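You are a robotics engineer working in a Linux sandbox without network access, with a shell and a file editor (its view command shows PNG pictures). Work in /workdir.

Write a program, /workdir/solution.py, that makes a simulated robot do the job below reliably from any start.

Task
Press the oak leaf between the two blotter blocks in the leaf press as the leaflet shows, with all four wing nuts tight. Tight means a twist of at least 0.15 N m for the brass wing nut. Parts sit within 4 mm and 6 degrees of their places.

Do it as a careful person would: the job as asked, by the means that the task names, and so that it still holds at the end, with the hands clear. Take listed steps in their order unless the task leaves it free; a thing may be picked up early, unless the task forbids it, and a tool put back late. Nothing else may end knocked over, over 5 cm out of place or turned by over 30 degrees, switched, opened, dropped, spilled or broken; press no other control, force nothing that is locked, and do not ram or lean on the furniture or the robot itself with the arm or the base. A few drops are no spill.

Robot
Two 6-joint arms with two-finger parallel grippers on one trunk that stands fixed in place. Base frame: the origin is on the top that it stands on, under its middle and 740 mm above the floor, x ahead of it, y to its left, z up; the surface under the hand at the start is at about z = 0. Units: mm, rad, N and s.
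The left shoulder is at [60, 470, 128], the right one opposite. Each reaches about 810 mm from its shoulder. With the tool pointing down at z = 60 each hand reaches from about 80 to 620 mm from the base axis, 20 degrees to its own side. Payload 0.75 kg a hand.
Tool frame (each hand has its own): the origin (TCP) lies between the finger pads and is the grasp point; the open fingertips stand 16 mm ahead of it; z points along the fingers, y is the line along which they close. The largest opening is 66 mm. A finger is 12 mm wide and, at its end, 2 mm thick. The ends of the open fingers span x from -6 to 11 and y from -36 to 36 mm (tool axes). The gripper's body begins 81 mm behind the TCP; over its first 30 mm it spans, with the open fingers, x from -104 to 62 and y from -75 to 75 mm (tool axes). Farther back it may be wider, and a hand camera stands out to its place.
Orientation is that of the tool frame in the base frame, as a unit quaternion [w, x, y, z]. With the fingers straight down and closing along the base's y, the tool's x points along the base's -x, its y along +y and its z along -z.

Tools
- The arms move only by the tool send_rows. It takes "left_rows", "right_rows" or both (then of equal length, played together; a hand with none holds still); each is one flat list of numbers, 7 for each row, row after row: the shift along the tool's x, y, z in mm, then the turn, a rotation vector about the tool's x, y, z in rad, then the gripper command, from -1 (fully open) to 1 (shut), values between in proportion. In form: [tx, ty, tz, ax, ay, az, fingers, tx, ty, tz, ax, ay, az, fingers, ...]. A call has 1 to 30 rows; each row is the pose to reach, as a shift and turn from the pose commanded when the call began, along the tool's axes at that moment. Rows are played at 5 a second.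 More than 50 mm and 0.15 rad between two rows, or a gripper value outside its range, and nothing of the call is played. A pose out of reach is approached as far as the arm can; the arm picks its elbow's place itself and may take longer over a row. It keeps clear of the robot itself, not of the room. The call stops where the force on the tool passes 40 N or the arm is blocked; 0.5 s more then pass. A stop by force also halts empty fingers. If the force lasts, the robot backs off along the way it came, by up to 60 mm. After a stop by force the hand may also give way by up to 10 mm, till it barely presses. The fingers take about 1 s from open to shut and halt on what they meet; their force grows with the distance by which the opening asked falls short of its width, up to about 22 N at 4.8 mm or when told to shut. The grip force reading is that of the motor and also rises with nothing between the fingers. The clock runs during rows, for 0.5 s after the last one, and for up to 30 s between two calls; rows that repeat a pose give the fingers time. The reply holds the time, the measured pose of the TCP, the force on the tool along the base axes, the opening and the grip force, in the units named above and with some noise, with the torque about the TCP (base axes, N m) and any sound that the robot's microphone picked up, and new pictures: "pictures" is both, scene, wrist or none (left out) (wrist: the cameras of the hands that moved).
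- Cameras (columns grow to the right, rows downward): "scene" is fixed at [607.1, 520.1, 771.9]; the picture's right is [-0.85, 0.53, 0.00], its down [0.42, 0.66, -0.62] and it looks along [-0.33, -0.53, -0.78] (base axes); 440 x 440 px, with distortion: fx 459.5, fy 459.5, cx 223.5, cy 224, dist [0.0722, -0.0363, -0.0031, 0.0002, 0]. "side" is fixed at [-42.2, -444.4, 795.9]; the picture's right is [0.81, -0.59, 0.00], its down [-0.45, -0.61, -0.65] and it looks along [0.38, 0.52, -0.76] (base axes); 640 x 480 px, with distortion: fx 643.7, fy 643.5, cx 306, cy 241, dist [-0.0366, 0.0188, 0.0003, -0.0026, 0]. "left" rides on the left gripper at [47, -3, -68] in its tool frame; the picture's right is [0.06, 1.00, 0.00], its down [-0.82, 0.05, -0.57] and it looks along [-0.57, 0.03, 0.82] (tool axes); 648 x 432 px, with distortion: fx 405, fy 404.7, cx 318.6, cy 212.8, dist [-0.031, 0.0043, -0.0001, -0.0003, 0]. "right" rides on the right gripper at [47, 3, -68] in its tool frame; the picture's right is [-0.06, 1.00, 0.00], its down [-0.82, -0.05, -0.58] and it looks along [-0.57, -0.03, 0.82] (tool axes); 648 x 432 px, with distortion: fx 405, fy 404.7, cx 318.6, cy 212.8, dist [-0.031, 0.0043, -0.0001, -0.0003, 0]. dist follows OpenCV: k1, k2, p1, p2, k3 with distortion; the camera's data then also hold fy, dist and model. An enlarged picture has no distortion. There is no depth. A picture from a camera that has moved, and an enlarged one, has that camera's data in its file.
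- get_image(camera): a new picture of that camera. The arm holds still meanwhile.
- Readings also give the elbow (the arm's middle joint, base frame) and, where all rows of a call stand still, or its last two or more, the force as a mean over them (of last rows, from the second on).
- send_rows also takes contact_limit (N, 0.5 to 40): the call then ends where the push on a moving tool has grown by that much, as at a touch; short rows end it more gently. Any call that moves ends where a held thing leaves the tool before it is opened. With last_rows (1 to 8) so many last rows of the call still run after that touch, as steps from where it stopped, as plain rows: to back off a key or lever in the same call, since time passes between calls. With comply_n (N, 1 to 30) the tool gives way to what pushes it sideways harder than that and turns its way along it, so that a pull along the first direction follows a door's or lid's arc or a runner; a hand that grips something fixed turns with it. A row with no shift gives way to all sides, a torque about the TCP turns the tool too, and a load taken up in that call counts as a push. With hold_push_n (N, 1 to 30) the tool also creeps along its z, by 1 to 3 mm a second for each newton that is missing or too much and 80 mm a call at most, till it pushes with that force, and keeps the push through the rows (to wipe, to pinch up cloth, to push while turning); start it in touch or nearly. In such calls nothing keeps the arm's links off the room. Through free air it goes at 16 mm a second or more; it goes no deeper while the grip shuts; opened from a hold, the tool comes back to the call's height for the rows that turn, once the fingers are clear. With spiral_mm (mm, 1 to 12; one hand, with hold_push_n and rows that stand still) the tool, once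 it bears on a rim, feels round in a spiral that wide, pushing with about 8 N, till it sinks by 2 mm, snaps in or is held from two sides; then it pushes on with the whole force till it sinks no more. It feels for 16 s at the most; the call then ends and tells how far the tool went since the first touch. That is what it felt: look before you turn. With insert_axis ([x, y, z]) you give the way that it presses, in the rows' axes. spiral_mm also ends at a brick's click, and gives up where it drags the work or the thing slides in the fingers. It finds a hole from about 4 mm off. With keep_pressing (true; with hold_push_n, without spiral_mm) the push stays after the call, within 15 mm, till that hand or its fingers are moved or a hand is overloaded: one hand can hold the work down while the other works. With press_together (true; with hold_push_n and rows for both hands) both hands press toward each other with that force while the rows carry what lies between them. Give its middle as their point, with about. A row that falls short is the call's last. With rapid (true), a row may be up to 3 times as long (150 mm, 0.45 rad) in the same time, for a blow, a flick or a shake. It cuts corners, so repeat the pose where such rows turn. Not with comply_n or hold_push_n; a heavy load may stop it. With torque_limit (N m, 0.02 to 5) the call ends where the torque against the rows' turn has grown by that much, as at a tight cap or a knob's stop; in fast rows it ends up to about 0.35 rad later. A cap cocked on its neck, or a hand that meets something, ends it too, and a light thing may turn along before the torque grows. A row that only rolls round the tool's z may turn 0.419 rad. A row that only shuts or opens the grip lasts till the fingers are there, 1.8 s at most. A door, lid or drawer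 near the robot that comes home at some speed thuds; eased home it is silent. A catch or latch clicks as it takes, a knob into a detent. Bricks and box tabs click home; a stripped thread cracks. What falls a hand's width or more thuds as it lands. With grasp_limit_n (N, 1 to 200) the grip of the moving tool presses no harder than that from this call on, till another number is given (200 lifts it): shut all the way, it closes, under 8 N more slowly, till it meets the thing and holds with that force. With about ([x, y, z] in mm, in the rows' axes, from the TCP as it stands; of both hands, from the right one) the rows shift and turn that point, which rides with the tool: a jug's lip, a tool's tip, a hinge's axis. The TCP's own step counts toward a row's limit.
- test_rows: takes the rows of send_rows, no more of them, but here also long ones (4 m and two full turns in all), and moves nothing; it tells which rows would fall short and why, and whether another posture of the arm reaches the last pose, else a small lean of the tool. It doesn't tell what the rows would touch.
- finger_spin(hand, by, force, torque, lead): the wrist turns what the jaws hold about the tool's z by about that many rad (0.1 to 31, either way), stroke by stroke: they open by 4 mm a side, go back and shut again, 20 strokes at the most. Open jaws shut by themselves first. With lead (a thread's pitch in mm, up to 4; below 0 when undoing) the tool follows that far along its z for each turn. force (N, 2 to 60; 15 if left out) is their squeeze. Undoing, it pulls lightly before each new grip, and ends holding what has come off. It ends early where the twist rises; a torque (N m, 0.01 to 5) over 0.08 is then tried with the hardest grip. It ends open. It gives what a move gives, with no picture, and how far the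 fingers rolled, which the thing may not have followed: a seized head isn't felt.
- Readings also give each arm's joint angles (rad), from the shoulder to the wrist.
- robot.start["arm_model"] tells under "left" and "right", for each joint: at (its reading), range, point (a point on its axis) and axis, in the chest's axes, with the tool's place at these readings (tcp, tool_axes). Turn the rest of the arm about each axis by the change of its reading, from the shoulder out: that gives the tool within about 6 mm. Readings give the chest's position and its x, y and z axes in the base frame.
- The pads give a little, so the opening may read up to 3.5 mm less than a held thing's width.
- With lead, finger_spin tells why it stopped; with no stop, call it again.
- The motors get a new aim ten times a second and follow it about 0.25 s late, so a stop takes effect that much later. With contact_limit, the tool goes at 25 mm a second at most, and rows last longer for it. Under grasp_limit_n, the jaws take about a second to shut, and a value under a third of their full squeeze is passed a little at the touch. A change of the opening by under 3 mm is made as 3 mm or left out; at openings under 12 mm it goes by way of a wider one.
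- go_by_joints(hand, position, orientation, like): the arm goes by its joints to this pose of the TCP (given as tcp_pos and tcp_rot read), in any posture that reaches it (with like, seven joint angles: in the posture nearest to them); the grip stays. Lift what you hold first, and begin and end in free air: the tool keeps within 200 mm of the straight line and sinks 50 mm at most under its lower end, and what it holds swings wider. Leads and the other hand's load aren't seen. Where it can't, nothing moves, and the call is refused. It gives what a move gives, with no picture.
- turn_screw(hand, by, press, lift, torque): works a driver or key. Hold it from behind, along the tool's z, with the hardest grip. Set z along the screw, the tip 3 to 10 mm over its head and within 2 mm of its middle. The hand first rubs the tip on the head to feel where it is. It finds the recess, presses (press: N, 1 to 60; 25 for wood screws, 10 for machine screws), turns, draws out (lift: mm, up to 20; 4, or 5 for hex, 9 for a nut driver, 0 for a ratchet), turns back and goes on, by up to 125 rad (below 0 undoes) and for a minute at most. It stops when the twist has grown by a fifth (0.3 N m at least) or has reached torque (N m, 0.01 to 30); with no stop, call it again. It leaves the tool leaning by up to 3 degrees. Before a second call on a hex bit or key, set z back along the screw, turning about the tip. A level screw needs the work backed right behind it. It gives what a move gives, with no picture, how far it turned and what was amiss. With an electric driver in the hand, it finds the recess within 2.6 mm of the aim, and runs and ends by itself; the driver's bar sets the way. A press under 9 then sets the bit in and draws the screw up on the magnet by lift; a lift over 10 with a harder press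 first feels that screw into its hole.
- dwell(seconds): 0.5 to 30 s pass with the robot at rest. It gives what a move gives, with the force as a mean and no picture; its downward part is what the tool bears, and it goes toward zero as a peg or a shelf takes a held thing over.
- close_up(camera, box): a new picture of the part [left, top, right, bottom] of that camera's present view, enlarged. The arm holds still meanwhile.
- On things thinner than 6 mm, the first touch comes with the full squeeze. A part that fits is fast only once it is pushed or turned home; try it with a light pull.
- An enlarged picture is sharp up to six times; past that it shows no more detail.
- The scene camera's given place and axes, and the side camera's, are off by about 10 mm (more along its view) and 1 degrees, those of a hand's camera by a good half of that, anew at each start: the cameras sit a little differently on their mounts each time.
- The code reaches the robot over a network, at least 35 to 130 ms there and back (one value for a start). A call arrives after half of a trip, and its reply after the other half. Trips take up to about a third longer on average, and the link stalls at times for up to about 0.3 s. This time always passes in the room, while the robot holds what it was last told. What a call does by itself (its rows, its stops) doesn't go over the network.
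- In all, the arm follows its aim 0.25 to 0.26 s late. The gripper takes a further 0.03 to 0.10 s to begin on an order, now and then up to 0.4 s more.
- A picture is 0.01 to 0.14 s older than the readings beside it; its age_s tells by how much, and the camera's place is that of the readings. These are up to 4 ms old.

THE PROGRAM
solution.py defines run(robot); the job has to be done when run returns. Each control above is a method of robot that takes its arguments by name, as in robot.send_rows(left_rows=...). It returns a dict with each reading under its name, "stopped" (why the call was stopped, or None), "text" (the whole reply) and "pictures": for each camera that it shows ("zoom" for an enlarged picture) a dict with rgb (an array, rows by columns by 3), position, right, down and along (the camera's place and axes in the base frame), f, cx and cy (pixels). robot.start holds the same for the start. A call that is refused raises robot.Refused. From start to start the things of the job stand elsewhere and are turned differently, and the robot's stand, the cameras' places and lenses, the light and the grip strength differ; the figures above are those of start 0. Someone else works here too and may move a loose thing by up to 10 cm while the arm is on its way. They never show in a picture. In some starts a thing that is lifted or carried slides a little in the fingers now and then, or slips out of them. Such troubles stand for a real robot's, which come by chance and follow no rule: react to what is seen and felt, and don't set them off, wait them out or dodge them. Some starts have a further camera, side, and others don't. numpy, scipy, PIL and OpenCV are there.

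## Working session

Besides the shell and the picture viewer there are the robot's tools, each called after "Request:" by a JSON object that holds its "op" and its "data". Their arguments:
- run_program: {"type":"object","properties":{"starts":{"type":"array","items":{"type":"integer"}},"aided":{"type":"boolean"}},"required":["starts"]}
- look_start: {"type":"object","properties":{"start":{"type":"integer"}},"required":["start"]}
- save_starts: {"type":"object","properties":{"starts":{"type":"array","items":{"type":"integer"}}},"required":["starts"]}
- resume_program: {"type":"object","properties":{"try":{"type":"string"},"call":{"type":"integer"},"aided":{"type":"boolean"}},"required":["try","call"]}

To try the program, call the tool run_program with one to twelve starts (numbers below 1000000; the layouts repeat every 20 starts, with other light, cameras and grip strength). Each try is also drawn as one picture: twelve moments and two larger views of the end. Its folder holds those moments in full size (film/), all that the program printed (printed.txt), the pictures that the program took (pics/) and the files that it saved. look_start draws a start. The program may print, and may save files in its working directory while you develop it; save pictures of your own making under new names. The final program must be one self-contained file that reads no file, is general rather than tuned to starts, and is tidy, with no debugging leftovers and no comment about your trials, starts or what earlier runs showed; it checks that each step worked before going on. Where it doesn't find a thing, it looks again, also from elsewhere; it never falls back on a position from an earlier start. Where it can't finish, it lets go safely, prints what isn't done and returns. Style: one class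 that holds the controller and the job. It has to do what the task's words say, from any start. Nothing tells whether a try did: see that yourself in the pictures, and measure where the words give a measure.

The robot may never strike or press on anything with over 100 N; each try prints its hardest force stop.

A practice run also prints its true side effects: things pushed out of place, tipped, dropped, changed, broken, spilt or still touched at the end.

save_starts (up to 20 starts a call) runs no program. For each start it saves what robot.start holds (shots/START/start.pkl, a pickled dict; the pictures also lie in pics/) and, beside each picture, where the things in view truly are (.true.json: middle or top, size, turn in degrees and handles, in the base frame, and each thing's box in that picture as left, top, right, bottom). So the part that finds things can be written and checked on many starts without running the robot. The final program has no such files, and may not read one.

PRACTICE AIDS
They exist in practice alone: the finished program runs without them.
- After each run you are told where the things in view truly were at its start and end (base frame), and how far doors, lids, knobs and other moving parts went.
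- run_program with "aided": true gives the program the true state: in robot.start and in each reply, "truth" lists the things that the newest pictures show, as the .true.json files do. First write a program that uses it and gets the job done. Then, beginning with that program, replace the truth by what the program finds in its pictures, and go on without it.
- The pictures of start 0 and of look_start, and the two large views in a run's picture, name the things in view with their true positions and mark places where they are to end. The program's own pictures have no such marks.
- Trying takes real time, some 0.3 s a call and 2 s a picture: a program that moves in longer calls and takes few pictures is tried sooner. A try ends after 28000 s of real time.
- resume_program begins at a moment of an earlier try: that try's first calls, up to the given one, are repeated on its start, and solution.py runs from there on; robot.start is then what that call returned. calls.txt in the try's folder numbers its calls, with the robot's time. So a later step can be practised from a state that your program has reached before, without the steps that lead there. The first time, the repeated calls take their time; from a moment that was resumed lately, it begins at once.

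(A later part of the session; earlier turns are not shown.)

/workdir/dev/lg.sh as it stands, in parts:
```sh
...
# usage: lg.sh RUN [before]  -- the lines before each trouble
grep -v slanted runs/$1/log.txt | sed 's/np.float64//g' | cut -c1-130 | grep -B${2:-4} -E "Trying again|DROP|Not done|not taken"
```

```bash
cd /workdir && for s in 44 48; do echo "## $s"; grep -E "^(DRIFT|==)" runs/056_start$s/log.txt | awk '/^DRIFT/{$1="";d=$0} /^==/{if(d!=p)print prev,"->",d; p=d; prev=$2" "$3}' | cut -c1-130; done; for s in 44 47 48 53; do echo "## $s"; grep -E "^ (sits|not rolled)" runs/056_start$s/log.txt | sed 's/  */ /g;s/sits//' | tr '\n' ' ' | cut -c1-700; echo;  grep " tighten " runs/056_start$s/log.txt | grep -v == | awk '{printf "%s:%.1f%s ",$2,$5-$3,($6=="True"?"":"*")}'; echo; done
```

```text
## 44
 ->  [297.0, 29.0] 25.0
add_part ['lower ->  [297.0, 29.0] 25.0 z34(0.0 0.0|0)
add_part ['leaf'] ->  [297.0, 29.0] 25.0 z34(0.0 0.0|0) z39(-5.4 0.3|0)
add_part ['upper ->  [297.0, 29.0] 25.0 z34(0.0 0.0|0) z39(-5.4 0.3|0) z44(-1.8 0.8|0)
add_part ['top ->  [297.0, 30.0] 25.0 z33(0.0 0.0|0) z39(-5.8 -0.6|0) z44(0.0 0.0|0) z72(1.3 0.5|0)
add_nut [] ->  [298.0, 31.0] 25.0 z33(0.0 0.0|-1) z39(-7.1 -1.1|0) z44(-1.3 -0.5|0) z72(0.9 -0.4|0)
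run_down [1] ->  [298.0, 31.0] 24.0 z33(0.4 0.9|0) z39(-6.7 -0.3|1) z44(-0.9 0.4|1) z72(0.4 0.9|1)
add_nut [] ->  [298.0, 32.0] 24.0 z33(0.0 0.0|0) z39(-7.1 -1.2|1) z44(-1.3 -0.5|1) z72(0.4 0.9|1)
run_down [2] ->  [298.0, 32.0] 24.0 z33(0.4 0.9|0) z39(-6.7 -0.3|1) z44(-0.9 0.4|1) z72(0.4 0.9|0)
add_nut [] ->  [298.0, 32.0] 24.0 z33(0.4 0.9|0) z39(-6.7 -0.3|1) z44(-0.9 0.4|0) z72(0.4 0.9|0)
add_nut [] ->  [298.0, 32.0] 24.0 z33(0.0 0.0|0) z39(-6.7 -0.3|1) z44(-0.9 0.4|0) z72(0.4 0.9|0)
run_down [3] ->  [299.0, 32.0] 24.0 z33(0.0 0.0|0) z39(-6.7 -0.3|1) z44(-0.9 0.4|0) z72(0.8 1.8|0)
run_down [0] ->  [299.0, 32.0] 24.0 z33(0.0 0.0|0) z39(-6.7 -0.3|0) z44(-0.9 0.4|0) z72(0.4 0.9|0)
tighten [] ->  [299.0, 32.0] 24.0 z33(0.0 0.0|0) z39(-6.7 -0.3|0) z44(0.0 0.0|0) z72(0.4 0.9|0)
tighten [] ->  [299.0, 32.0] 24.0 z33(0.0 0.0|0) z39(-6.7 -0.3|0) z44(-0.9 0.4|0) z72(0.8 1.8|0)
tighten [] ->  [299.0, 32.0] 24.0 z33(0.4 0.9|-1) z39(-6.7 -0.3|0) z44(-0.9 0.4|0) z72(0.8 1.8|0)
tighten [] ->  [299.0, 32.0] 24.0 z33(0.4 0.9|-1) z39(-5.8 -0.7|0) z44(0.0 0.0|0) z72(0.8 1.8|0)
tighten [] ->  [299.0, 32.0] 24.0 z33(0.4 0.9|-1) z39(-6.7 -0.3|0) z44(-0.9 0.4|0) z72(0.8 1.8|0)
tighten [] ->  [298.0, 29.0] 24.0 z33(0.4 0.9|0) z39(-6.7 -0.3|1) z44(-0.9 0.4|0) z72(0.8 1.8|0)
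tighten [] ->  [298.0, 29.0] 24.0 z33(0.0 0.0|0) z39(-6.7 -0.3|1) z44(-0.9 0.4|0) z72(0.4 0.9|0)
tighten [] ->  [298.0, 30.0] 25.0 z33(0.0 0.0|-1) z39(-7.1 -1.1|0) z44(-0.9 0.4|0) z72(0.4 0.9|0)
tighten [] ->  [298.0, 30.0] 25.0 z33(0.4 0.9|-1) z39(-6.7 -0.2|0) z44(-0.9 0.4|0) z72(0.8 1.8|0)
tighten [] ->  [296.0, 30.0] 24.0 z33(0.0 0.0|0) z39(-5.8 -0.7|1) z44(0.0 0.0|0) z72(0.4 0.9|0)
tighten [] ->  [296.0, 30.0] 24.0 z33(0.4 0.9|0) z39(-6.7 -0.3|0) z44(-0.9 0.4|0) z72(0.4 0.9|0)
tighten [] ->  [297.0, 30.0] 24.0 z33(0.0 0.0|-1) z39(-6.7 -0.3|0) z44(-0.9 0.4|0) z72(0.4 0.9|0)
tighten [] ->  [297.0, 30.0] 24.0 z33(-0.5 1.3|-1) z39(-6.7 -0.3|0) z44(-0.9 0.4|0) z72(-0.5 1.3|-1)
tighten [] ->  [297.0, 30.0] 24.0 z33(-0.9 0.4|-1) z39(-6.7 -0.3|0) z44(-0.9 0.4|0) z72(-0.5 1.3|0)
tighten [] ->  [298.0, 29.0] 23.0 z33(0.4 0.9|0) z39(-6.7 -0.4|0) z44(-0.9 0.4|0) z72(0.8 1.8|0)
tighten [] ->  [298.0, 30.0] 23.0 z33(0.0 0.0|0) z39(-7.1 -1.3|0) z44(-1.3 -0.5|0) z72(0.4 0.9|0)
tighten [] ->  [298.0, 30.0] 23.0 z33(0.0 0.0|0) z39(-7.1 -1.3|0) z44(-1.3 -0.5|0) z72(-0.5 1.3|0)
tighten [] ->  [298.0, 30.0] 23.0 z33(0.0 0.0|0) z39(-7.1 -1.3|0) z44(-1.3 -0.5|0) z72(0.4 0.9|0)
tighten [] ->  [298.0, 30.0] 23.0 z33(0.0 0.0|-1) z39(-7.1 -1.3|0) z44(-1.3 -0.5|0) z72(0.4 0.9|0)
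tighten [] ->  [298.0, 29.0] 23.0 z33(-0.5 1.3|-1) z39(-6.7 -0.4|0) z44(-0.9 0.4|0) z72(-0.1 2.2|0)
tighten [] ->  [298.0, 29.0] 23.0 z33(0.4 0.9|-1) z39(-6.7 -0.4|0) z44(-0.9 0.4|0) z72(0.8 1.8|0)
tighten [] ->  [298.0, 29.0] 23.0 z33(-0.5 1.3|-1) z39(-6.7 -0.4|0) z44(-0.9 0.4|0) z72(-0.1 2.2|0)
## 48
 ->  [291.0, 26.0] 1.0
add_part ['lower ->  [291.0, 26.0] 1.0 z34(-1.0 0.0|0)
add_part ['leaf'] ->  [291.0, 26.0] 1.0 z34(-1.0 0.0|0) z39(-5.0 1.1|0)
add_part ['upper ->  [291.0, 26.0] 1.0 z34(-1.0 0.0|0) z39(-5.0 1.1|0) z44(0.0 0.0|0)
add_part ['top ->  [291.0, 26.0] 1.0 z33(-1.0 0.0|0) z39(-5.0 1.1|0) z44(0.0 1.0|0) z72(0.0 1.0|0)
add_nut [] ->  [291.0, 25.0] 1.0 z33(-1.0 -2.0|0) z39(-5.0 -0.9|0) z44(-0.0 -1.0|0) z72(1.0 -0.0|0)
run_down [0] ->  [292.0, 25.0] 1.0 z33(-1.0 -2.0|-1) z39(-5.0 -0.9|0) z44(-0.0 -1.0|0) z72(0.0 0.0|0)
add_nut [] ->  [293.0, 25.0] 1.0 z33(-1.0 -2.0|0) z39(-6.0 -1.9|-1) z44(-1.0 -1.0|0) z72(0.0 0.0|0)
run_down [3] ->  [293.0, 25.0] 1.0 z33(-1.0 -2.0|0) z39(-6.0 -0.9|-1) z44(-0.0 -1.0|0) z72(0.0 0.0|0)
add_nut [] ->  [292.0, 26.0] 1.0 z33(-1.0 -2.0|0) z39(-6.0 -0.9|-1) z44(-0.0 -1.0|0) z72(0.0 -0.0|0)
draw_near [] ->  [291.0, 24.0] 2.0 z33(-1.1 -2.0|0) z39(-6.1 -1.8|-1) z44(-0.0 -1.0|0) z72(0.0 -0.0|0)
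run_down [1] ->  [291.0, 24.0] 2.0 z33(-1.1 -2.0|0) z39(-6.0 -0.8|-1) z44(0.0 -0.0|0) z72(0.0 1.0|0)
add_nut [] ->  [292.0, 25.0] 2.0 z33(-1.1 -3.0|0) z39(-6.1 -1.8|0) z44(-0.0 -1.0|1) z72(0.0 0.0|1)
run_down [2] ->  [292.0, 25.0] 2.0 z33(-1.1 -2.0|0) z39(-6.1 -1.8|0) z44(-0.0 -1.0|0) z72(0.0 1.0|0)
tighten [] ->  [292.0, 25.0] 2.0 z33(-0.1 -2.0|0) z39(-6.0 -0.8|0) z44(0.0 0.0|0) z72(0.0 1.0|0)
tighten [] ->  [292.0, 25.0] 2.0 z33(-0.1 -2.0|0) z39(-6.0 -0.8|-1) z44(0.0 0.0|0) z72(0.1 2.0|0)
tighten [] ->  [292.0, 25.0] 2.0 z33(-1.1 -2.0|0) z39(-6.0 -0.8|-1) z44(0.0 0.0|0) z72(0.1 2.0|0)
tighten [] ->  [292.0, 26.0] 2.0 z33(-1.1 -3.0|0) z39(-6.1 -1.8|-1) z44(-0.0 -1.0|0) z72(0.0 1.0|0)
tighten [] ->  [292.0, 25.0] 2.0 z33(-1.1 -2.0|0) z39(-6.0 -0.8|-1) z44(0.0 0.0|0) z72(0.1 2.0|0)
tighten [] ->  [292.0, 25.0] 2.0 z33(-1.1 -2.0|0) z39(-6.0 -0.8|0) z44(0.0 0.0|0) z72(0.1 2.0|0)
tighten [] ->  [291.0, 24.0] 1.0 z33(-0.0 -2.0|0) z39(-6.0 -1.9|0) z44(-0.0 -1.0|0) z72(0.0 1.0|0)
tighten [] ->  [291.0, 24.0] 1.0 z33(-1.0 -2.0|0) z39(-6.0 -1.9|0) z44(-0.0 -1.0|0) z72(0.0 1.0|0)
tighten [] ->  [291.0, 24.0] 1.0 z33(-1.0 -2.0|0) z39(-6.0 -0.9|0) z44(-0.0 -1.0|0) z72(0.0 1.0|0)
tighten [] ->  [291.0, 24.0] 1.0 z33(-1.0 -2.0|0) z39(-6.0 -0.9|-1) z44(0.0 0.0|0) z72(0.0 1.0|0)
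tighten [] ->  [290.0, 23.0] 0.0 z33(0.0 -2.0|0) z39(-6.0 -1.0|0) z44(0.0 -1.0|0) z72(0.0 1.0|0)
tighten [] ->  [290.0, 23.0] 0.0 z33(0.0 -2.0|0) z39(-6.0 -1.0|0) z44(0.0 0.0|0) z72(0.0 1.0|0)
tighten [] ->  [290.0, 23.0] 0.0 z33(0.0 -2.0|0) z39(-6.0 -1.0|0) z44(0.0 -1.0|0) z72(0.0 1.0|0)
tighten [] ->  [290.0, 23.0] 0.0 z33(-1.0 -2.0|0) z39(-6.0 -1.0|0) z44(0.0 -1.0|0) z72(0.0 1.0|0)
tighten [] ->  [291.0, 22.0] 0.0 z33(-1.0 -2.0|0) z39(-6.0 -1.0|-1) z44(0.0 0.0|0) z72(0.0 2.0|0)
tighten [] ->  [291.0, 23.0] 0.0 z33(-1.0 -3.0|0) z39(-6.0 -2.0|0) z44(0.0 -1.0|0) z72(0.0 1.0|0)
tighten [] ->  [291.0, 23.0] -1.0 z33(-0.9 -3.0|1) z39(-7.0 -2.1|0) z44(-1.0 -1.0|1) z72(-0.0 1.0|0)
tighten [] ->  [291.0, 23.0] -1.0 z33(-0.9 -3.0|1) z39(-7.0 -2.1|0) z44(-1.0 -1.0|1) z72(-1.0 1.0|0)
tighten [] ->  [291.0, 22.0] -1.0 z33(-1.0 -2.0|1) z39(-7.0 -1.1|0) z44(-1.0 -0.0|1) z72(-1.0 2.0|0)
tighten [] ->  [290.0, 22.0] -1.0 z33(0.0 -2.0|1) z39(-6.0 -1.1|0) z44(0.0 -0.0|1) z72(-0.0 2.0|0)
## 44
  [-0.33 1.1 0.54] 1   [-0.91 1.07 -2.08] 0   [0.66 1.84 0.22] 2   [ 1.81 -0.1 0.39] 4  not rolled 35.4 5.193627598395903   [-0.7 -0.83 -1.4 ] 5   [-1.54 0.13 -3.02] 0   [-0.11 -0.16 -0.93] 2   [ 0.92 0.5 -2.06] 1   [ 0.22 -0.26 -1.23] 2   [ 1.21 0.67 -2.18] 1 

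0:1.4* 2:1.5* 1:1.4* 3:1.5* 0:1.4* 2:1.4* 1:1.5* 3:1.5* 0:0.2 2:0.3 1:1.6* 3:0.4 0:0.3 2:0.0 1:1.5* 3:0.0 2:0.0 1:1.5* 3:0.1 0:0.0 2:0.0 3:0.0 0:0.0 2:0.2 1:0.1 
## 47
  [-0.66 -0.51 -1.29] 1   [-1.64 0.26 -2.11] 1   [-0.22 0.64 -0.34] 1   [-1.51 1.23 -1.18] 0   [-0.35 -0.27 0.29] 0   [-1.9 -0.05 -2.64] 1   [-0.25 0.36 -0.6 ] 1   [-1.36 0.55 -1.31] 1 

0:1.5* 2:1.5* 1:1.5* 3:1.5* 0:1.5* 2:1.4 1:1.4* 3:1.4* 0:0.2 2:0.0 1:0.4 3:0.1 0:0.2 2:0.0 
## 48
  [-0.12 0.73 -4.81] 1   [ 0.37 0.42 -4.83] 1   [-0.42 -0.27 -4.12] 2   [-1.22 -0.36 -5.71] 1   [-1.96 -0.85 -3.63] 1   [-2.61 -0.01 -4.41] 1   [ 0.79 -0.28 -1.19] 3   [-1.03 -1.44 -3.69] 4 

0:1.5* 2:1.5* 1:1.6* 3:1.4* 0:3.1* 2:1.4* 1:1.4* 3:1.4* 0:0.3* 2:1.4* 1:0.2 3:0.1 0:1.4* 2:1.5* 1:0.0 3:0.0 0:1.3* 2:1.4* 1:0.5 3:0.0 0:0.1 2:0.5 1:0.0 3:0.1 0:0.0 
## 53
  [-0.29 0.49 -1.2 ] 1   [ 0.29 1.09 -1.99] 1   [-0.55 0.69 -2.13] 2   [-1.12 0.88 -3.22] 1   [-0.24 -0.53 -1.96] 2   [-0.91 0.29 -2.68] 1   [-0.05 -0.05 -0.87] 0   [ 0.76 0.81 -2.28] 1 

0:1.5* 2:1.5* 1:1.5* 3:1.5* 0:1.4* 2:1.4* 1:1.4* 3:1.5* 0:0.1 2:0.2 1:0.0 3:0.3 0:0.0 2:0.2 1:0.0 
```

```bash
cd /workdir; ls; wc -l p*.py; cat dev/build.py; cat dev/tail_dev.py; cat dev/tail_run.py
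```

```text
dev
old
p1_geom.py
p2_vision.py
p3_models.py
p4_space.py
p5_control.py
p6_job.py
p7_nuts.py
pics
runs
shots
solution.py
start0
  162 p1_geom.py
  275 p2_vision.py
  187 p3_models.py
   24 p4_space.py
  307 p5_control.py
  410 p6_job.py
  430 p7_nuts.py
 1795 total
import sys,glob
s=''.join(open(f).read() for f in sorted(glob.glob('/workdir/p[0-9]_*.py')))
for t in sys.argv[1:]: s+='\n\n'+open(t).read()
open('/workdir/solution.py','w').write(s); compile(s,'solution.py','exec'); print(len(s.splitlines()),'lines')
import pickle,os,time,json
np.set_printoptions(precision=2,suppress=True,linewidth=180)
_fit=fit; FITS=[]
def fit(views,model,*a,**k):
    r=_fit(views,model,*a,**k)
    for v in views: v.__dict__.setdefault('fits',[]).append((inv(v.T)@r.T,model,r.share,r.support))
    return r
def draw(v,name):
    im=(v.rgb[:,:,::-1]*(.85+.15*v.free[...,None])).astype(np.uint8).copy(); best={}
    for f in getattr(v,'fits',[]):
        c=(v.T@f[0])[:2,3]; k=[k for k in best if k[0]==f[1].__name__ and norm(np.array(k[1])-c)<25]
        k=k[0] if k else (f[1].__name__,tuple(c))
        if k not in best or f[3]>best[k][3]*.9: best[k]=f
    for i,((C,model,share,sup),col) in enumerate(zip(best.values(),[(255,0,0),(0,0,255),(0,160,0),(255,0,255)]*19)):
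        T=v.T@C
        for E,*_ in model(apply(inv(T),v.T[:3,3])):
            for u in project(v,apply(T,E[:,:3])).clip(-999,9999): cv2.circle(im,tuple(np.round(u*16).astype(int)),12,col,-1,cv2.LINE_AA,4)
        cv2.putText(im,'%s %.2f %d'%(model.__name__[:-6],share,sup),(5,40+18*i),0,.5,col,1,cv2.LINE_AA)
    cv2.putText(im,name,(5,20),0,.6,(0,255,255),2)
    cv2.imwrite(name+'.jpg',im)
class Counter:
    def __init__(s,r): s.r=r; s.start=r.start; s.Refused=r.Refused; s.n=0; s.t=0; s.log=open('texts.txt','w')
    def __getattr__(s,k):
        def f(**kw):
            s.n+=1; r=getattr(s.r,k)(**kw); s.t=r.get('time',s.t); s.last=r
            print('##',s.n,k,{a:b for a,b in kw.items() if 'rows' not in a},[len(b)//7 for a,b in kw.items() if '_rows' in a and a!='last_rows'],'\n'+'\n'.join(l for l in r['text'].splitlines() if not l.startswith(('chest','left_elbow','right_elbow'))),file=s.log,flush=True)
            return r
        return f
class Pick(pickle.Pickler):
    def persistent_id(s,o): return o.__name__ if type(o)==type(draw) and o.__name__ in globals() else None
class Unpick(pickle.Unpickler):
    def persistent_load(s,n): return globals()[n]
class Dev(LeafPress):
    def __init__(s,robot):
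        s.views=[]; s.signed=True; super().__init__(Counter(robot))
    def look(s,*a,**k):
        v=super().look(*a,**k); v.fits=[]; v.name='v%03d'%s.robot.n; s.flush(3); s.views.append(v); return v
    def flush(s,keep=0):
        while len(s.views)>keep:
            v=s.views.pop(0); draw(v,v.name)
            d={k:x for k,x in v.__dict__.items() if k in('K','T','rgb','free','tool','q')}; d['arm']=v.arm.name
            if KEEP: np.savez_compressed(v.name+'.npz',**d)
    def checkpoint(s,step,row):
        s.troubles=getattr(s,'troubles',0)+(row>0)
        if s.robot.t>CAP or s.troubles>MOST: raise RuntimeError('dev cap')
        if 'truth' in s.robot.start: s.drift()
        print('== %s %s call %d t %.0f real %.0f cpu %.0f'%(step[0].__name__,[getattr(a,'name',a) for a in step[1:]],s.robot.n,s.robot.t,time.time()-T0,time.process_time()),flush=True); s.save('c%d'%s.robot.n,True)
    def drift(s):
        t=s.robot.r.get_image(camera='scene')['truth']; t=t if isinstance(t,list) else t['things']; s.robot.n+=1
        b=[x for x in t if 'base' in x['name']]
        if not b: return
        b=b[0]; B=level(*b['centre'],np.radians(b['yaw'])); out=[]
        for x in sorted(t,key=lambda x:x['centre'][2]):
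            d=apply(inv(B),x['centre'])
            if norm(d[:2])<15 and 'base' not in x['name'] and 'board' not in x['name']: out.append('z%d(%.1f %.1f|%d)'%(x['centre'][2],*d[:2],wrap(x['yaw']-b['yaw'],180)))
        LOG('DRIFT',b['centre'][:2],b['yaw'],*out)
    def save(s,name,quiet=False):
        st={k:v for k,v in s.__dict__.items() if k not in('robot','views')}; st['n']=s.robot.n; st['start']=s.robot.start
        p=Pick(open(name+'.pkl','wb')); p.dump(st); del p; quiet or print('saved',name,'call',s.robot.n,'t',s.robot.t)
    @classmethod
    def load(cls,robot,f):
        s=cls.__new__(cls); st=Unpick(open('/workdir/runs/'+f+'.pkl','rb')).load(); s.robot=Counter(robot); s.robot.n=st.pop('n'); s.robot.start=st.pop('start'); s.views=[]; s.__dict__.update(st)
        if not st.get('signed'):
            for a in s.arms: a.q=a.q*a.sign; a.command=a.command*a.sign; a.offset=a.offset*a.sign
        s.__dict__.setdefault('missed',[]); s.turned=[s.turned.get(k,0) for k in range(4)] if type(s.turned) is dict else s.turned
        s.signed=True; return s
KEEP=True; CAP=2600; MOST=7; T0=time.time()
def show(T): return np.r_[T[:3,3],np.degrees([yaw_of(T),tilt_of(T)])]

_log=open('log.txt','a'); _print=print
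def print(*a,**k):
    if 'file' not in k: _print(*a,file=_log,flush=True)
    if 'file' in k or not str(a[0]).startswith('=='): _print(*a,**k)
def LOG(*a):
    if a: _print(*a,file=_log,flush=True)
def run(robot):
    J=Dev(robot)
    try: J.run()
    finally: J.flush()
```

```bash
cd /workdir; cat p5_control.py
```

```text
class Trouble(Exception):
    """A step did not work."""


class LeafPress:
    """The controller of both arms and the job."""

    def __init__(self, robot):
        self.robot = robot
        self.arms = self.left, self.right = [make_arm(name, robot.start) for name in ("left", "right")]
        self.calibrated = False
        self.base = None  # the pose of the press base
        self.parts = [make_blotter("lower blotter"), make_leaf(), make_blotter("upper blotter"), make_plate()]
        self.stack = []  # those of the flat parts that are in the press
        self.doubt = False  # whether something went wrong since the stack was last checked
        self.loose = []  # the nuts that were seen lying about
        self.fallen = []  # the places where nuts fell
        self.missed = []  # the tool's poses in the vain tries to pick up a nut
        self.mounted = {}  # for each stud with a nut, the nut's pose in the base's frame
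        self.turned = [0.] * 4  # and how far that nut has been turned on
        self.rota, self.tight = [0, 2, 1, 3], set()  # the order of tightening, and the nuts that hold
        self.wall = 465.  # the leaflet's foot is beyond this x

    # ------------------------------------------------------------------------- controller

    def tool(self, arm):
        """The true pose of the tool."""
        return forward(arm, arm.q + arm.offset)

    def read(self, reply, arm):
        w, *xyz = reply[arm.name + "_tcp_rot"]
        T = pose(reply[arm.name + "_tcp_pos"], Rotation.from_quat([*xyz, w]).as_matrix())
        arm.q = inverse(arm, T, np.array(reply[arm.name + "_joint angles"])[JOINTS] * arm.sign)
        arm.gap, arm.twist = reply[arm.name + "_finger_gap"], reply[arm.name + "_wrist_torque"][2]
        return reply

    def anchor(self, arm):
        """Command a known pose that keeps the arm where it is, for later rows to count from."""
        arm.command = arm.q + droop(arm, arm.q)[0]
        T = forward(arm, arm.command)
        *xyz, w = Rotation.from_matrix(T[:3, :3]).as_quat().tolist()
        self.read(self.robot.go_by_joints(hand=arm.name, position=T[:3, 3].tolist(), orientation=[w, *xyz],
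                                          like=np.insert(arm.command * arm.sign, 2, 0).tolist()), arm)

    def play(self, arm, rows, **options):
        """Send rows of a shift, a turn and the fingers' opening, and tell why they stopped."""
        rows = np.array(rows, float)
        rows[:, 6] = np.clip((33 - rows[:, 6]) / 33.8, -1, 1)
        reply = self.robot.send_rows(**{arm.name + "_rows": rows.ravel().tolist()}, **options)
        self.read(reply, arm)
        return reply["stopped"] or ("out of reach" if "out of reach" in reply["text"] else None)

    def send(self, arm, commands, **options):
        """Send joint commands as rows, with more rows in between where a step is too long."""
        chain = [arm.command]
        for command in commands:
            step = untwist(inv(forward(arm, chain[-1])) @ forward(arm, command))
            count = int(max(norm(step[:3]) / 46, norm(step[3:]) / .14)) + 1
            chain += list(np.linspace(chain[-1], command, count + 1)[1:])
        for first in range(1, len(chain), 30):
            origin, part = inv(forward(arm, arm.command)), chain[first:first + 30]
            stopped = self.play(arm, [[*untwist(origin @ forward(arm, command)), arm.opening]
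                                      for command in part], **options)
            if stopped:
                raise Trouble(f"the {arm.name} arm was stopped: {stopped}")
            arm.command = part[-1]

    def move(self, arm, *goals, speed=1.):
        """Go along straight lines through these true poses, making up for the joints' friction."""
        held, slack = arm.q + arm.offset, arm.command - arm.q - droop(arm, arm.q)[0]
        commands = []
        for q in route(arm, held, goals, speed):
            middle, band = droop(arm, q)
            moving = abs(q - held) > 1.5e-3
            slack = np.where(moving, np.sign(q - held) * band, np.clip(slack, -band, band))
            held = np.where(moving, q, held)
            commands.append(allowed(arm, q - arm.offset + middle + slack, .03))
        arm.parked = False
        self.send(arm, commands)

    def roll(self, arm, angle, step=.4, **options):
        """Turn the hand about its own axis, and tell whether it was stopped."""
        angles = np.linspace(0, angle, int(abs(angle) / step) + 2)[1:]
        stopped = self.play(arm, [[0, 0, 0, 0, 0, a, arm.opening] for a in angles], **options)
        arm.command = arm.command + angle * ROLL
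        if stopped:
            self.anchor(arm)
        return stopped

    def lift(self, arm, height, speed=.5):
        self.move(arm, shift(z=height) @ self.tool(arm), speed=speed)

    def trim(self, arm, goal, tolerance):
        """Take out the last millimetres sideways with the wrist, whose joints stick least."""
        def miss(q):
            T = forward(arm, q + arm.offset)
            return np.r_[goal[:2, 3] - T[:2, 3], 60 * yaw_of(goal @ inv(T))]

        command = arm.q + droop(arm, arm.q)[0]
        for attempt in range(5):
            error = miss(arm.q)
            if attempt and norm(error) < tolerance:
                break
            J = np.transpose([error - miss(arm.q + d) for d in np.eye(6)[3:] * 1e-4]) / 1e-4
            command = command + np.r_[0, 0, 0, np.linalg.solve(J.T @ J + 100 * np.eye(3), J.T @ error)]
            self.send(arm, [command])
            self.send(arm, [command] * 2)

    def approach(self, arm, goal, tolerance=.5):
        """Come down to a pose slowly and exactly."""
        if self.tool(arm)[2, 3] > goal[2, 3] + 22:
            self.move(arm, shift(z=14) @ goal)
        self.move(arm, goal, speed=.3)
        if tolerance:
            self.trim(arm, goal, tolerance)

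    def sink(self, arm, goal, height, push):
        """Come down the last millimetres by the shoulder alone, so as not to stray sideways."""
        per_mm = SHOULDER / norm((goal[:3, 3] - arm.shoulder)[:2])
        self.approach(arm, forward(arm, inverse(arm, goal, arm.q) - height * per_mm), .4)
        LOG(" hover", untwist(inv(goal) @ self.tool(arm)) * [1, 1, 1, 57, 57, 57])
        way = droop(arm, arm.q)[1] * SHOULDER + (self.tool(arm)[2, 3] - goal[2, 3] + push) * per_mm
        self.send(arm, np.linspace(arm.command, arm.command + way, int(height + push) + 2)[1:])
        LOG(" sunk", untwist(inv(goal) @ self.tool(arm)) * [1, 1, 1, 57, 57, 57])

    def set_gap(self, arm, opening, **options):
        arm.opening = opening
        self.send(arm, [arm.command] * 2, **options)

    # ------------------------------------------------------------------------- free space

    def top(self):
        """The pose of the uppermost face in the press."""
        return self.base @ shift(z=sum(part.thickness for part in self.stack))

    def closed(self):
        return any(part.model is plate_model for part in self.stack)

    def tip(self, stud):
        return apply(self.base, STUDS[stud] + [0, 0, STUD_HEIGHT])

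    def posts(self):
        """The top and the radius of everything that sticks up."""
        nuts = [nut.T for nut in self.loose] + [self.base @ T for T in self.mounted.values()]
        posts = [(self.tip(stud), STUD_RADIUS) for stud in range(4)]
        posts += [(T[:3, 3] + [0, 0, 11], 18) for T in nuts]
        return posts + [(apply(self.top(), [0, 0, KNOB_HEIGHT + 10]), 16)] * self.closed()

    def room(self, T, gap, floor=BOARD_TOP, load=np.zeros((0, 3))):
        """How far a hand at T and its load keep off the floor, the press, the leaflet and the pole."""
        points = np.vstack([hand_points(gap), load])
        x, y, z = apply(T, points).T
        if (x - .7 * z > self.wall).any() or (np.hypot(x + .25 * z - 10, y) < 45 + 15 * (z < 70)).any():
            return -np.inf
        distances = [z - floor]
        if self.base is not None:
            local = apply(inv(self.top()) @ T, points)
            distances.append(np.c_[abs(local[:, :2]) - [105, 55], local[:, 2]].max(1))
            distances += [np.maximum(np.hypot(x - top[0], y - top[1]) - radius, z - top[2]) - 2
                          for top, radius in self.posts()]
        return (np.min(distances, 0) - .05 * np.maximum(16 - points[:, 2], 0)).min()

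    def travel(self, arm, goal):
        """Go to a pose, as low over the things on the way as is safe."""
        for other in self.arms:
            if other is not arm and not other.parked:
                self.park(other)
        self.cross(arm, goal)

    def cross(self, arm, goal):
        here = self.tool(arm)
        load = apply(arm.load.held, arm.load.points) if arm.load else np.zeros((0, 3))
        for height in range(60, 200, 12):
            up, over = (shift(z=max(height - T[2, 3], 0)) @ T for T in (here, goal))
            if all(self.room(forward(arm, q), arm.gap, 36, load) > 11
                   for q in route(arm, inverse(arm, up, arm.q), [over], 1.5)):
                break
        self.move(arm, *[T for T, end in ((up, here), (over, goal)) if T[2, 3] > end[2, 3] + 2], goal)

    def park(self, arm):
        self.cross(arm, level(270, 340 * arm.side, 200, 0) @ DOWN)
        arm.parked = True

    # ---------------------------------------------------------------------------- looking

    def aim(self, view):
        """Put a view where the calibration says that its camera was."""
        view.tool = forward(view.arm, view.q + view.arm.offset)
        view.T = view.tool @ view.arm.camera
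        return view

    def look(self, arm):
        """A view of the hand's camera, with the fingers masked."""
        view = make_view(self.robot.get_image(camera=arm.name)["pictures"][arm.name])
        axes = (view.T @ inv(arm.mount))[:3, :3]  # given more finely than in the arm's readings
        arm.q = inverse(arm, pose(forward(arm, arm.q)[:3, 3], axes), arm.q)
        view.arm, view.q = arm, arm.q
        self.aim(view)
        return hide(view, *apply(view.tool, finger_solids(arm.gap)))

    def viewpoints(self, arm, point, distance):
        """The tool poses in reach from which the camera has this point in the middle of its view."""
        poses = []
        for yaw in np.arange(0, 2 * np.pi, np.pi / 12):
            for pitch in np.radians([-10, 0, 10, 20, 35]):
                T = level(*point, yaw) @ DOWN @ turn(y=pitch)
                T = T @ shift(*-apply(arm.camera, [0, 0, distance]))
                if stretch(arm, T) < 580 and strain(arm, T)[1] < np.inf and self.room(T, 66, 110) > 0:
                    poses.append(T)
        return poses

    def overlook(self, arm, point, distance, *views):
        """Look at a point as steeply from above as the arm can, from elsewhere than these views."""
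        def cost(T):
            (q, awkward), camera = strain(arm, T), T @ arm.camera
            alike = sum(max(120 - norm(camera[:3, 3] - view.T[:3, 3]), 0) for view in views)
            return 6 * camera[2, 2] + .5 * awkward + .15 * norm(q - arm.q) + .1 * alike

        poses = self.viewpoints(arm, point, distance)
        if poses:
            self.travel(arm, min(poses, key=cost))
        if arm.gap < 60:
            self.set_gap(arm, OPEN)
        return self.look(arm)

    # ------------------------------------------------------------------------ calibration

    def fit_fingers(self, arm):
        """Measure where the camera sits by how it sees its own fingers."""
        self.anchor(arm)
        self.set_gap(arm, OPEN)
        view = make_view(self.robot.get_image(camera=arm.name)["pictures"][arm.name])
        tool = forward(arm, arm.q)
        arm.mount = inv(tool) @ view.T
        found = best(fit([view], finger_model(arm.gap), tool, [10, 10, 12, .008, .008, .008],
                         (40, 30, 20, 12, 6, 4, 3), tool @ shift(*d))
                     for d in product((-10, 0, 10), (-8, 0, 8), (-16, -5, 5, 16)))
        if found.share < .75:
            raise Trouble(f"the {arm.name} camera does not see its fingers")
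        arm.fingers_seen = inv(view.T) @ found.T, whitener(found, [.1, .1, .2, .002, .002, .002])
        arm.camera = inv(arm.fingers_seen[0])

    def sight_base(self, view, guesses):
        """The view with the base's pose as its camera sees it, in a list that may be empty."""
        found = best(fit([view], base_model, guess, [15, 15, 15, .08, .08, .1], WIDE) for guess in guesses)
        if found is None or found.share < .63 or found.support < 110:
            return []
        if self.base is None:
            self.base = level(*found.T[:2, 3], BASE_TOP, yaw_of(found.T))
        return [(view, inv(view.T) @ found.T, whitener(found, [.3, .3, .4, .002, .002, .0015]))]

    def base_candidates(self, view):
        guesses = candidates(view, base_model, on_plane(view, view.K[:2, 2], BASE_TOP), 3)
        return guesses if self.base is None else [same_way(T, self.base) for T in guesses] + [self.base]

    def calibrate(self, sightings):
        """Fit the joints' offsets, the cameras' mounts and the base's pose to views of the base."""
        spread = np.r_[np.tile([.03, .008, .008, .05, .05, .05, 9, 9, 9, .01, .01, .01], 2), 50, 50, 1, 1]
        guess = level(*self.base[:2, 3], BASE_TOP, yaw_of(self.base))

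        def residuals(x):
            for arm, values in zip(self.arms, x[:24].reshape(2, 12)):
                arm.offset, arm.camera = values[:6], arm.mount @ twist(values[6:])
            self.base = guess @ level(*x[24:])
            return np.concatenate(
                [x / spread]
                + [arm.fingers_seen[1] @ untwist(arm.camera @ arm.fingers_seen[0]) for arm in self.arms]
                + [weights @ untwist(inv(self.base) @ self.aim(view).T @ seen)
                   for view, seen, weights in sightings])

        x = least_squares(residuals, np.zeros(len(spread)), x_scale=spread, max_nfev=8).x
        return residuals(least_squares(residuals, x, x_scale=spread, loss="soft_l1", f_scale=2,
                                       max_nfev=8).x)

    def survey(self):
        """Find the base and calibrate both arms on it."""
        self.base, sightings = None, []
        for arm in self.arms:
            self.fit_fingers(arm)
        for place in MIDDLE:
            if not sightings:
                view = self.overlook(self.left, (*place, BASE_TOP), 330)
                sightings = self.sight_base(view, self.base_candidates(view))
        if not sightings:
            raise Trouble("the press base was not found")
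        views = [view]
        for arm in (self.right, self.left):
            poses = self.viewpoints(arm, self.base[:3, 3], 260)
            if not poses:
                raise Trouble("the press base is out of reach")
            joints = np.array([strain(arm, T)[0] for T in poses]) * [1, 1, 1, 2, 2, 1]
            chosen = [np.argmin(abs(joints[:, 3]) + abs(joints[:, 5]))]
            while len(chosen) < 5:
                chosen.append(norm(joints[:, None] - joints[chosen], axis=2).min(1).argmax())
            for k in sorted(chosen, key=lambda k: joints[k, 5] * -np.sign(arm.q[5])):
                self.travel(arm, poses[k])
                views.append(self.look(arm))
                sightings += self.sight_base(views[-1], self.base_candidates(views[-1]))
        LOG("misfit0", np.sqrt(np.mean(self.calibrate(sightings)**2)), len(sightings), show(self.base))
        sightings = sum((self.sight_base(self.aim(view), [self.base]) for view in views), [])
        misfit = np.sqrt(np.mean(self.calibrate(sightings)**2))
        LOG("misfit", misfit, len(sightings), show(self.base))
        if misfit > 1.5 or min(sum(view.arm is arm for view, _, _ in sightings) for arm in self.arms) < 4:
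            raise Trouble("the views of the press base do not agree")
        self.calibrated, self.origin = True, self.base[:2, 3]
```

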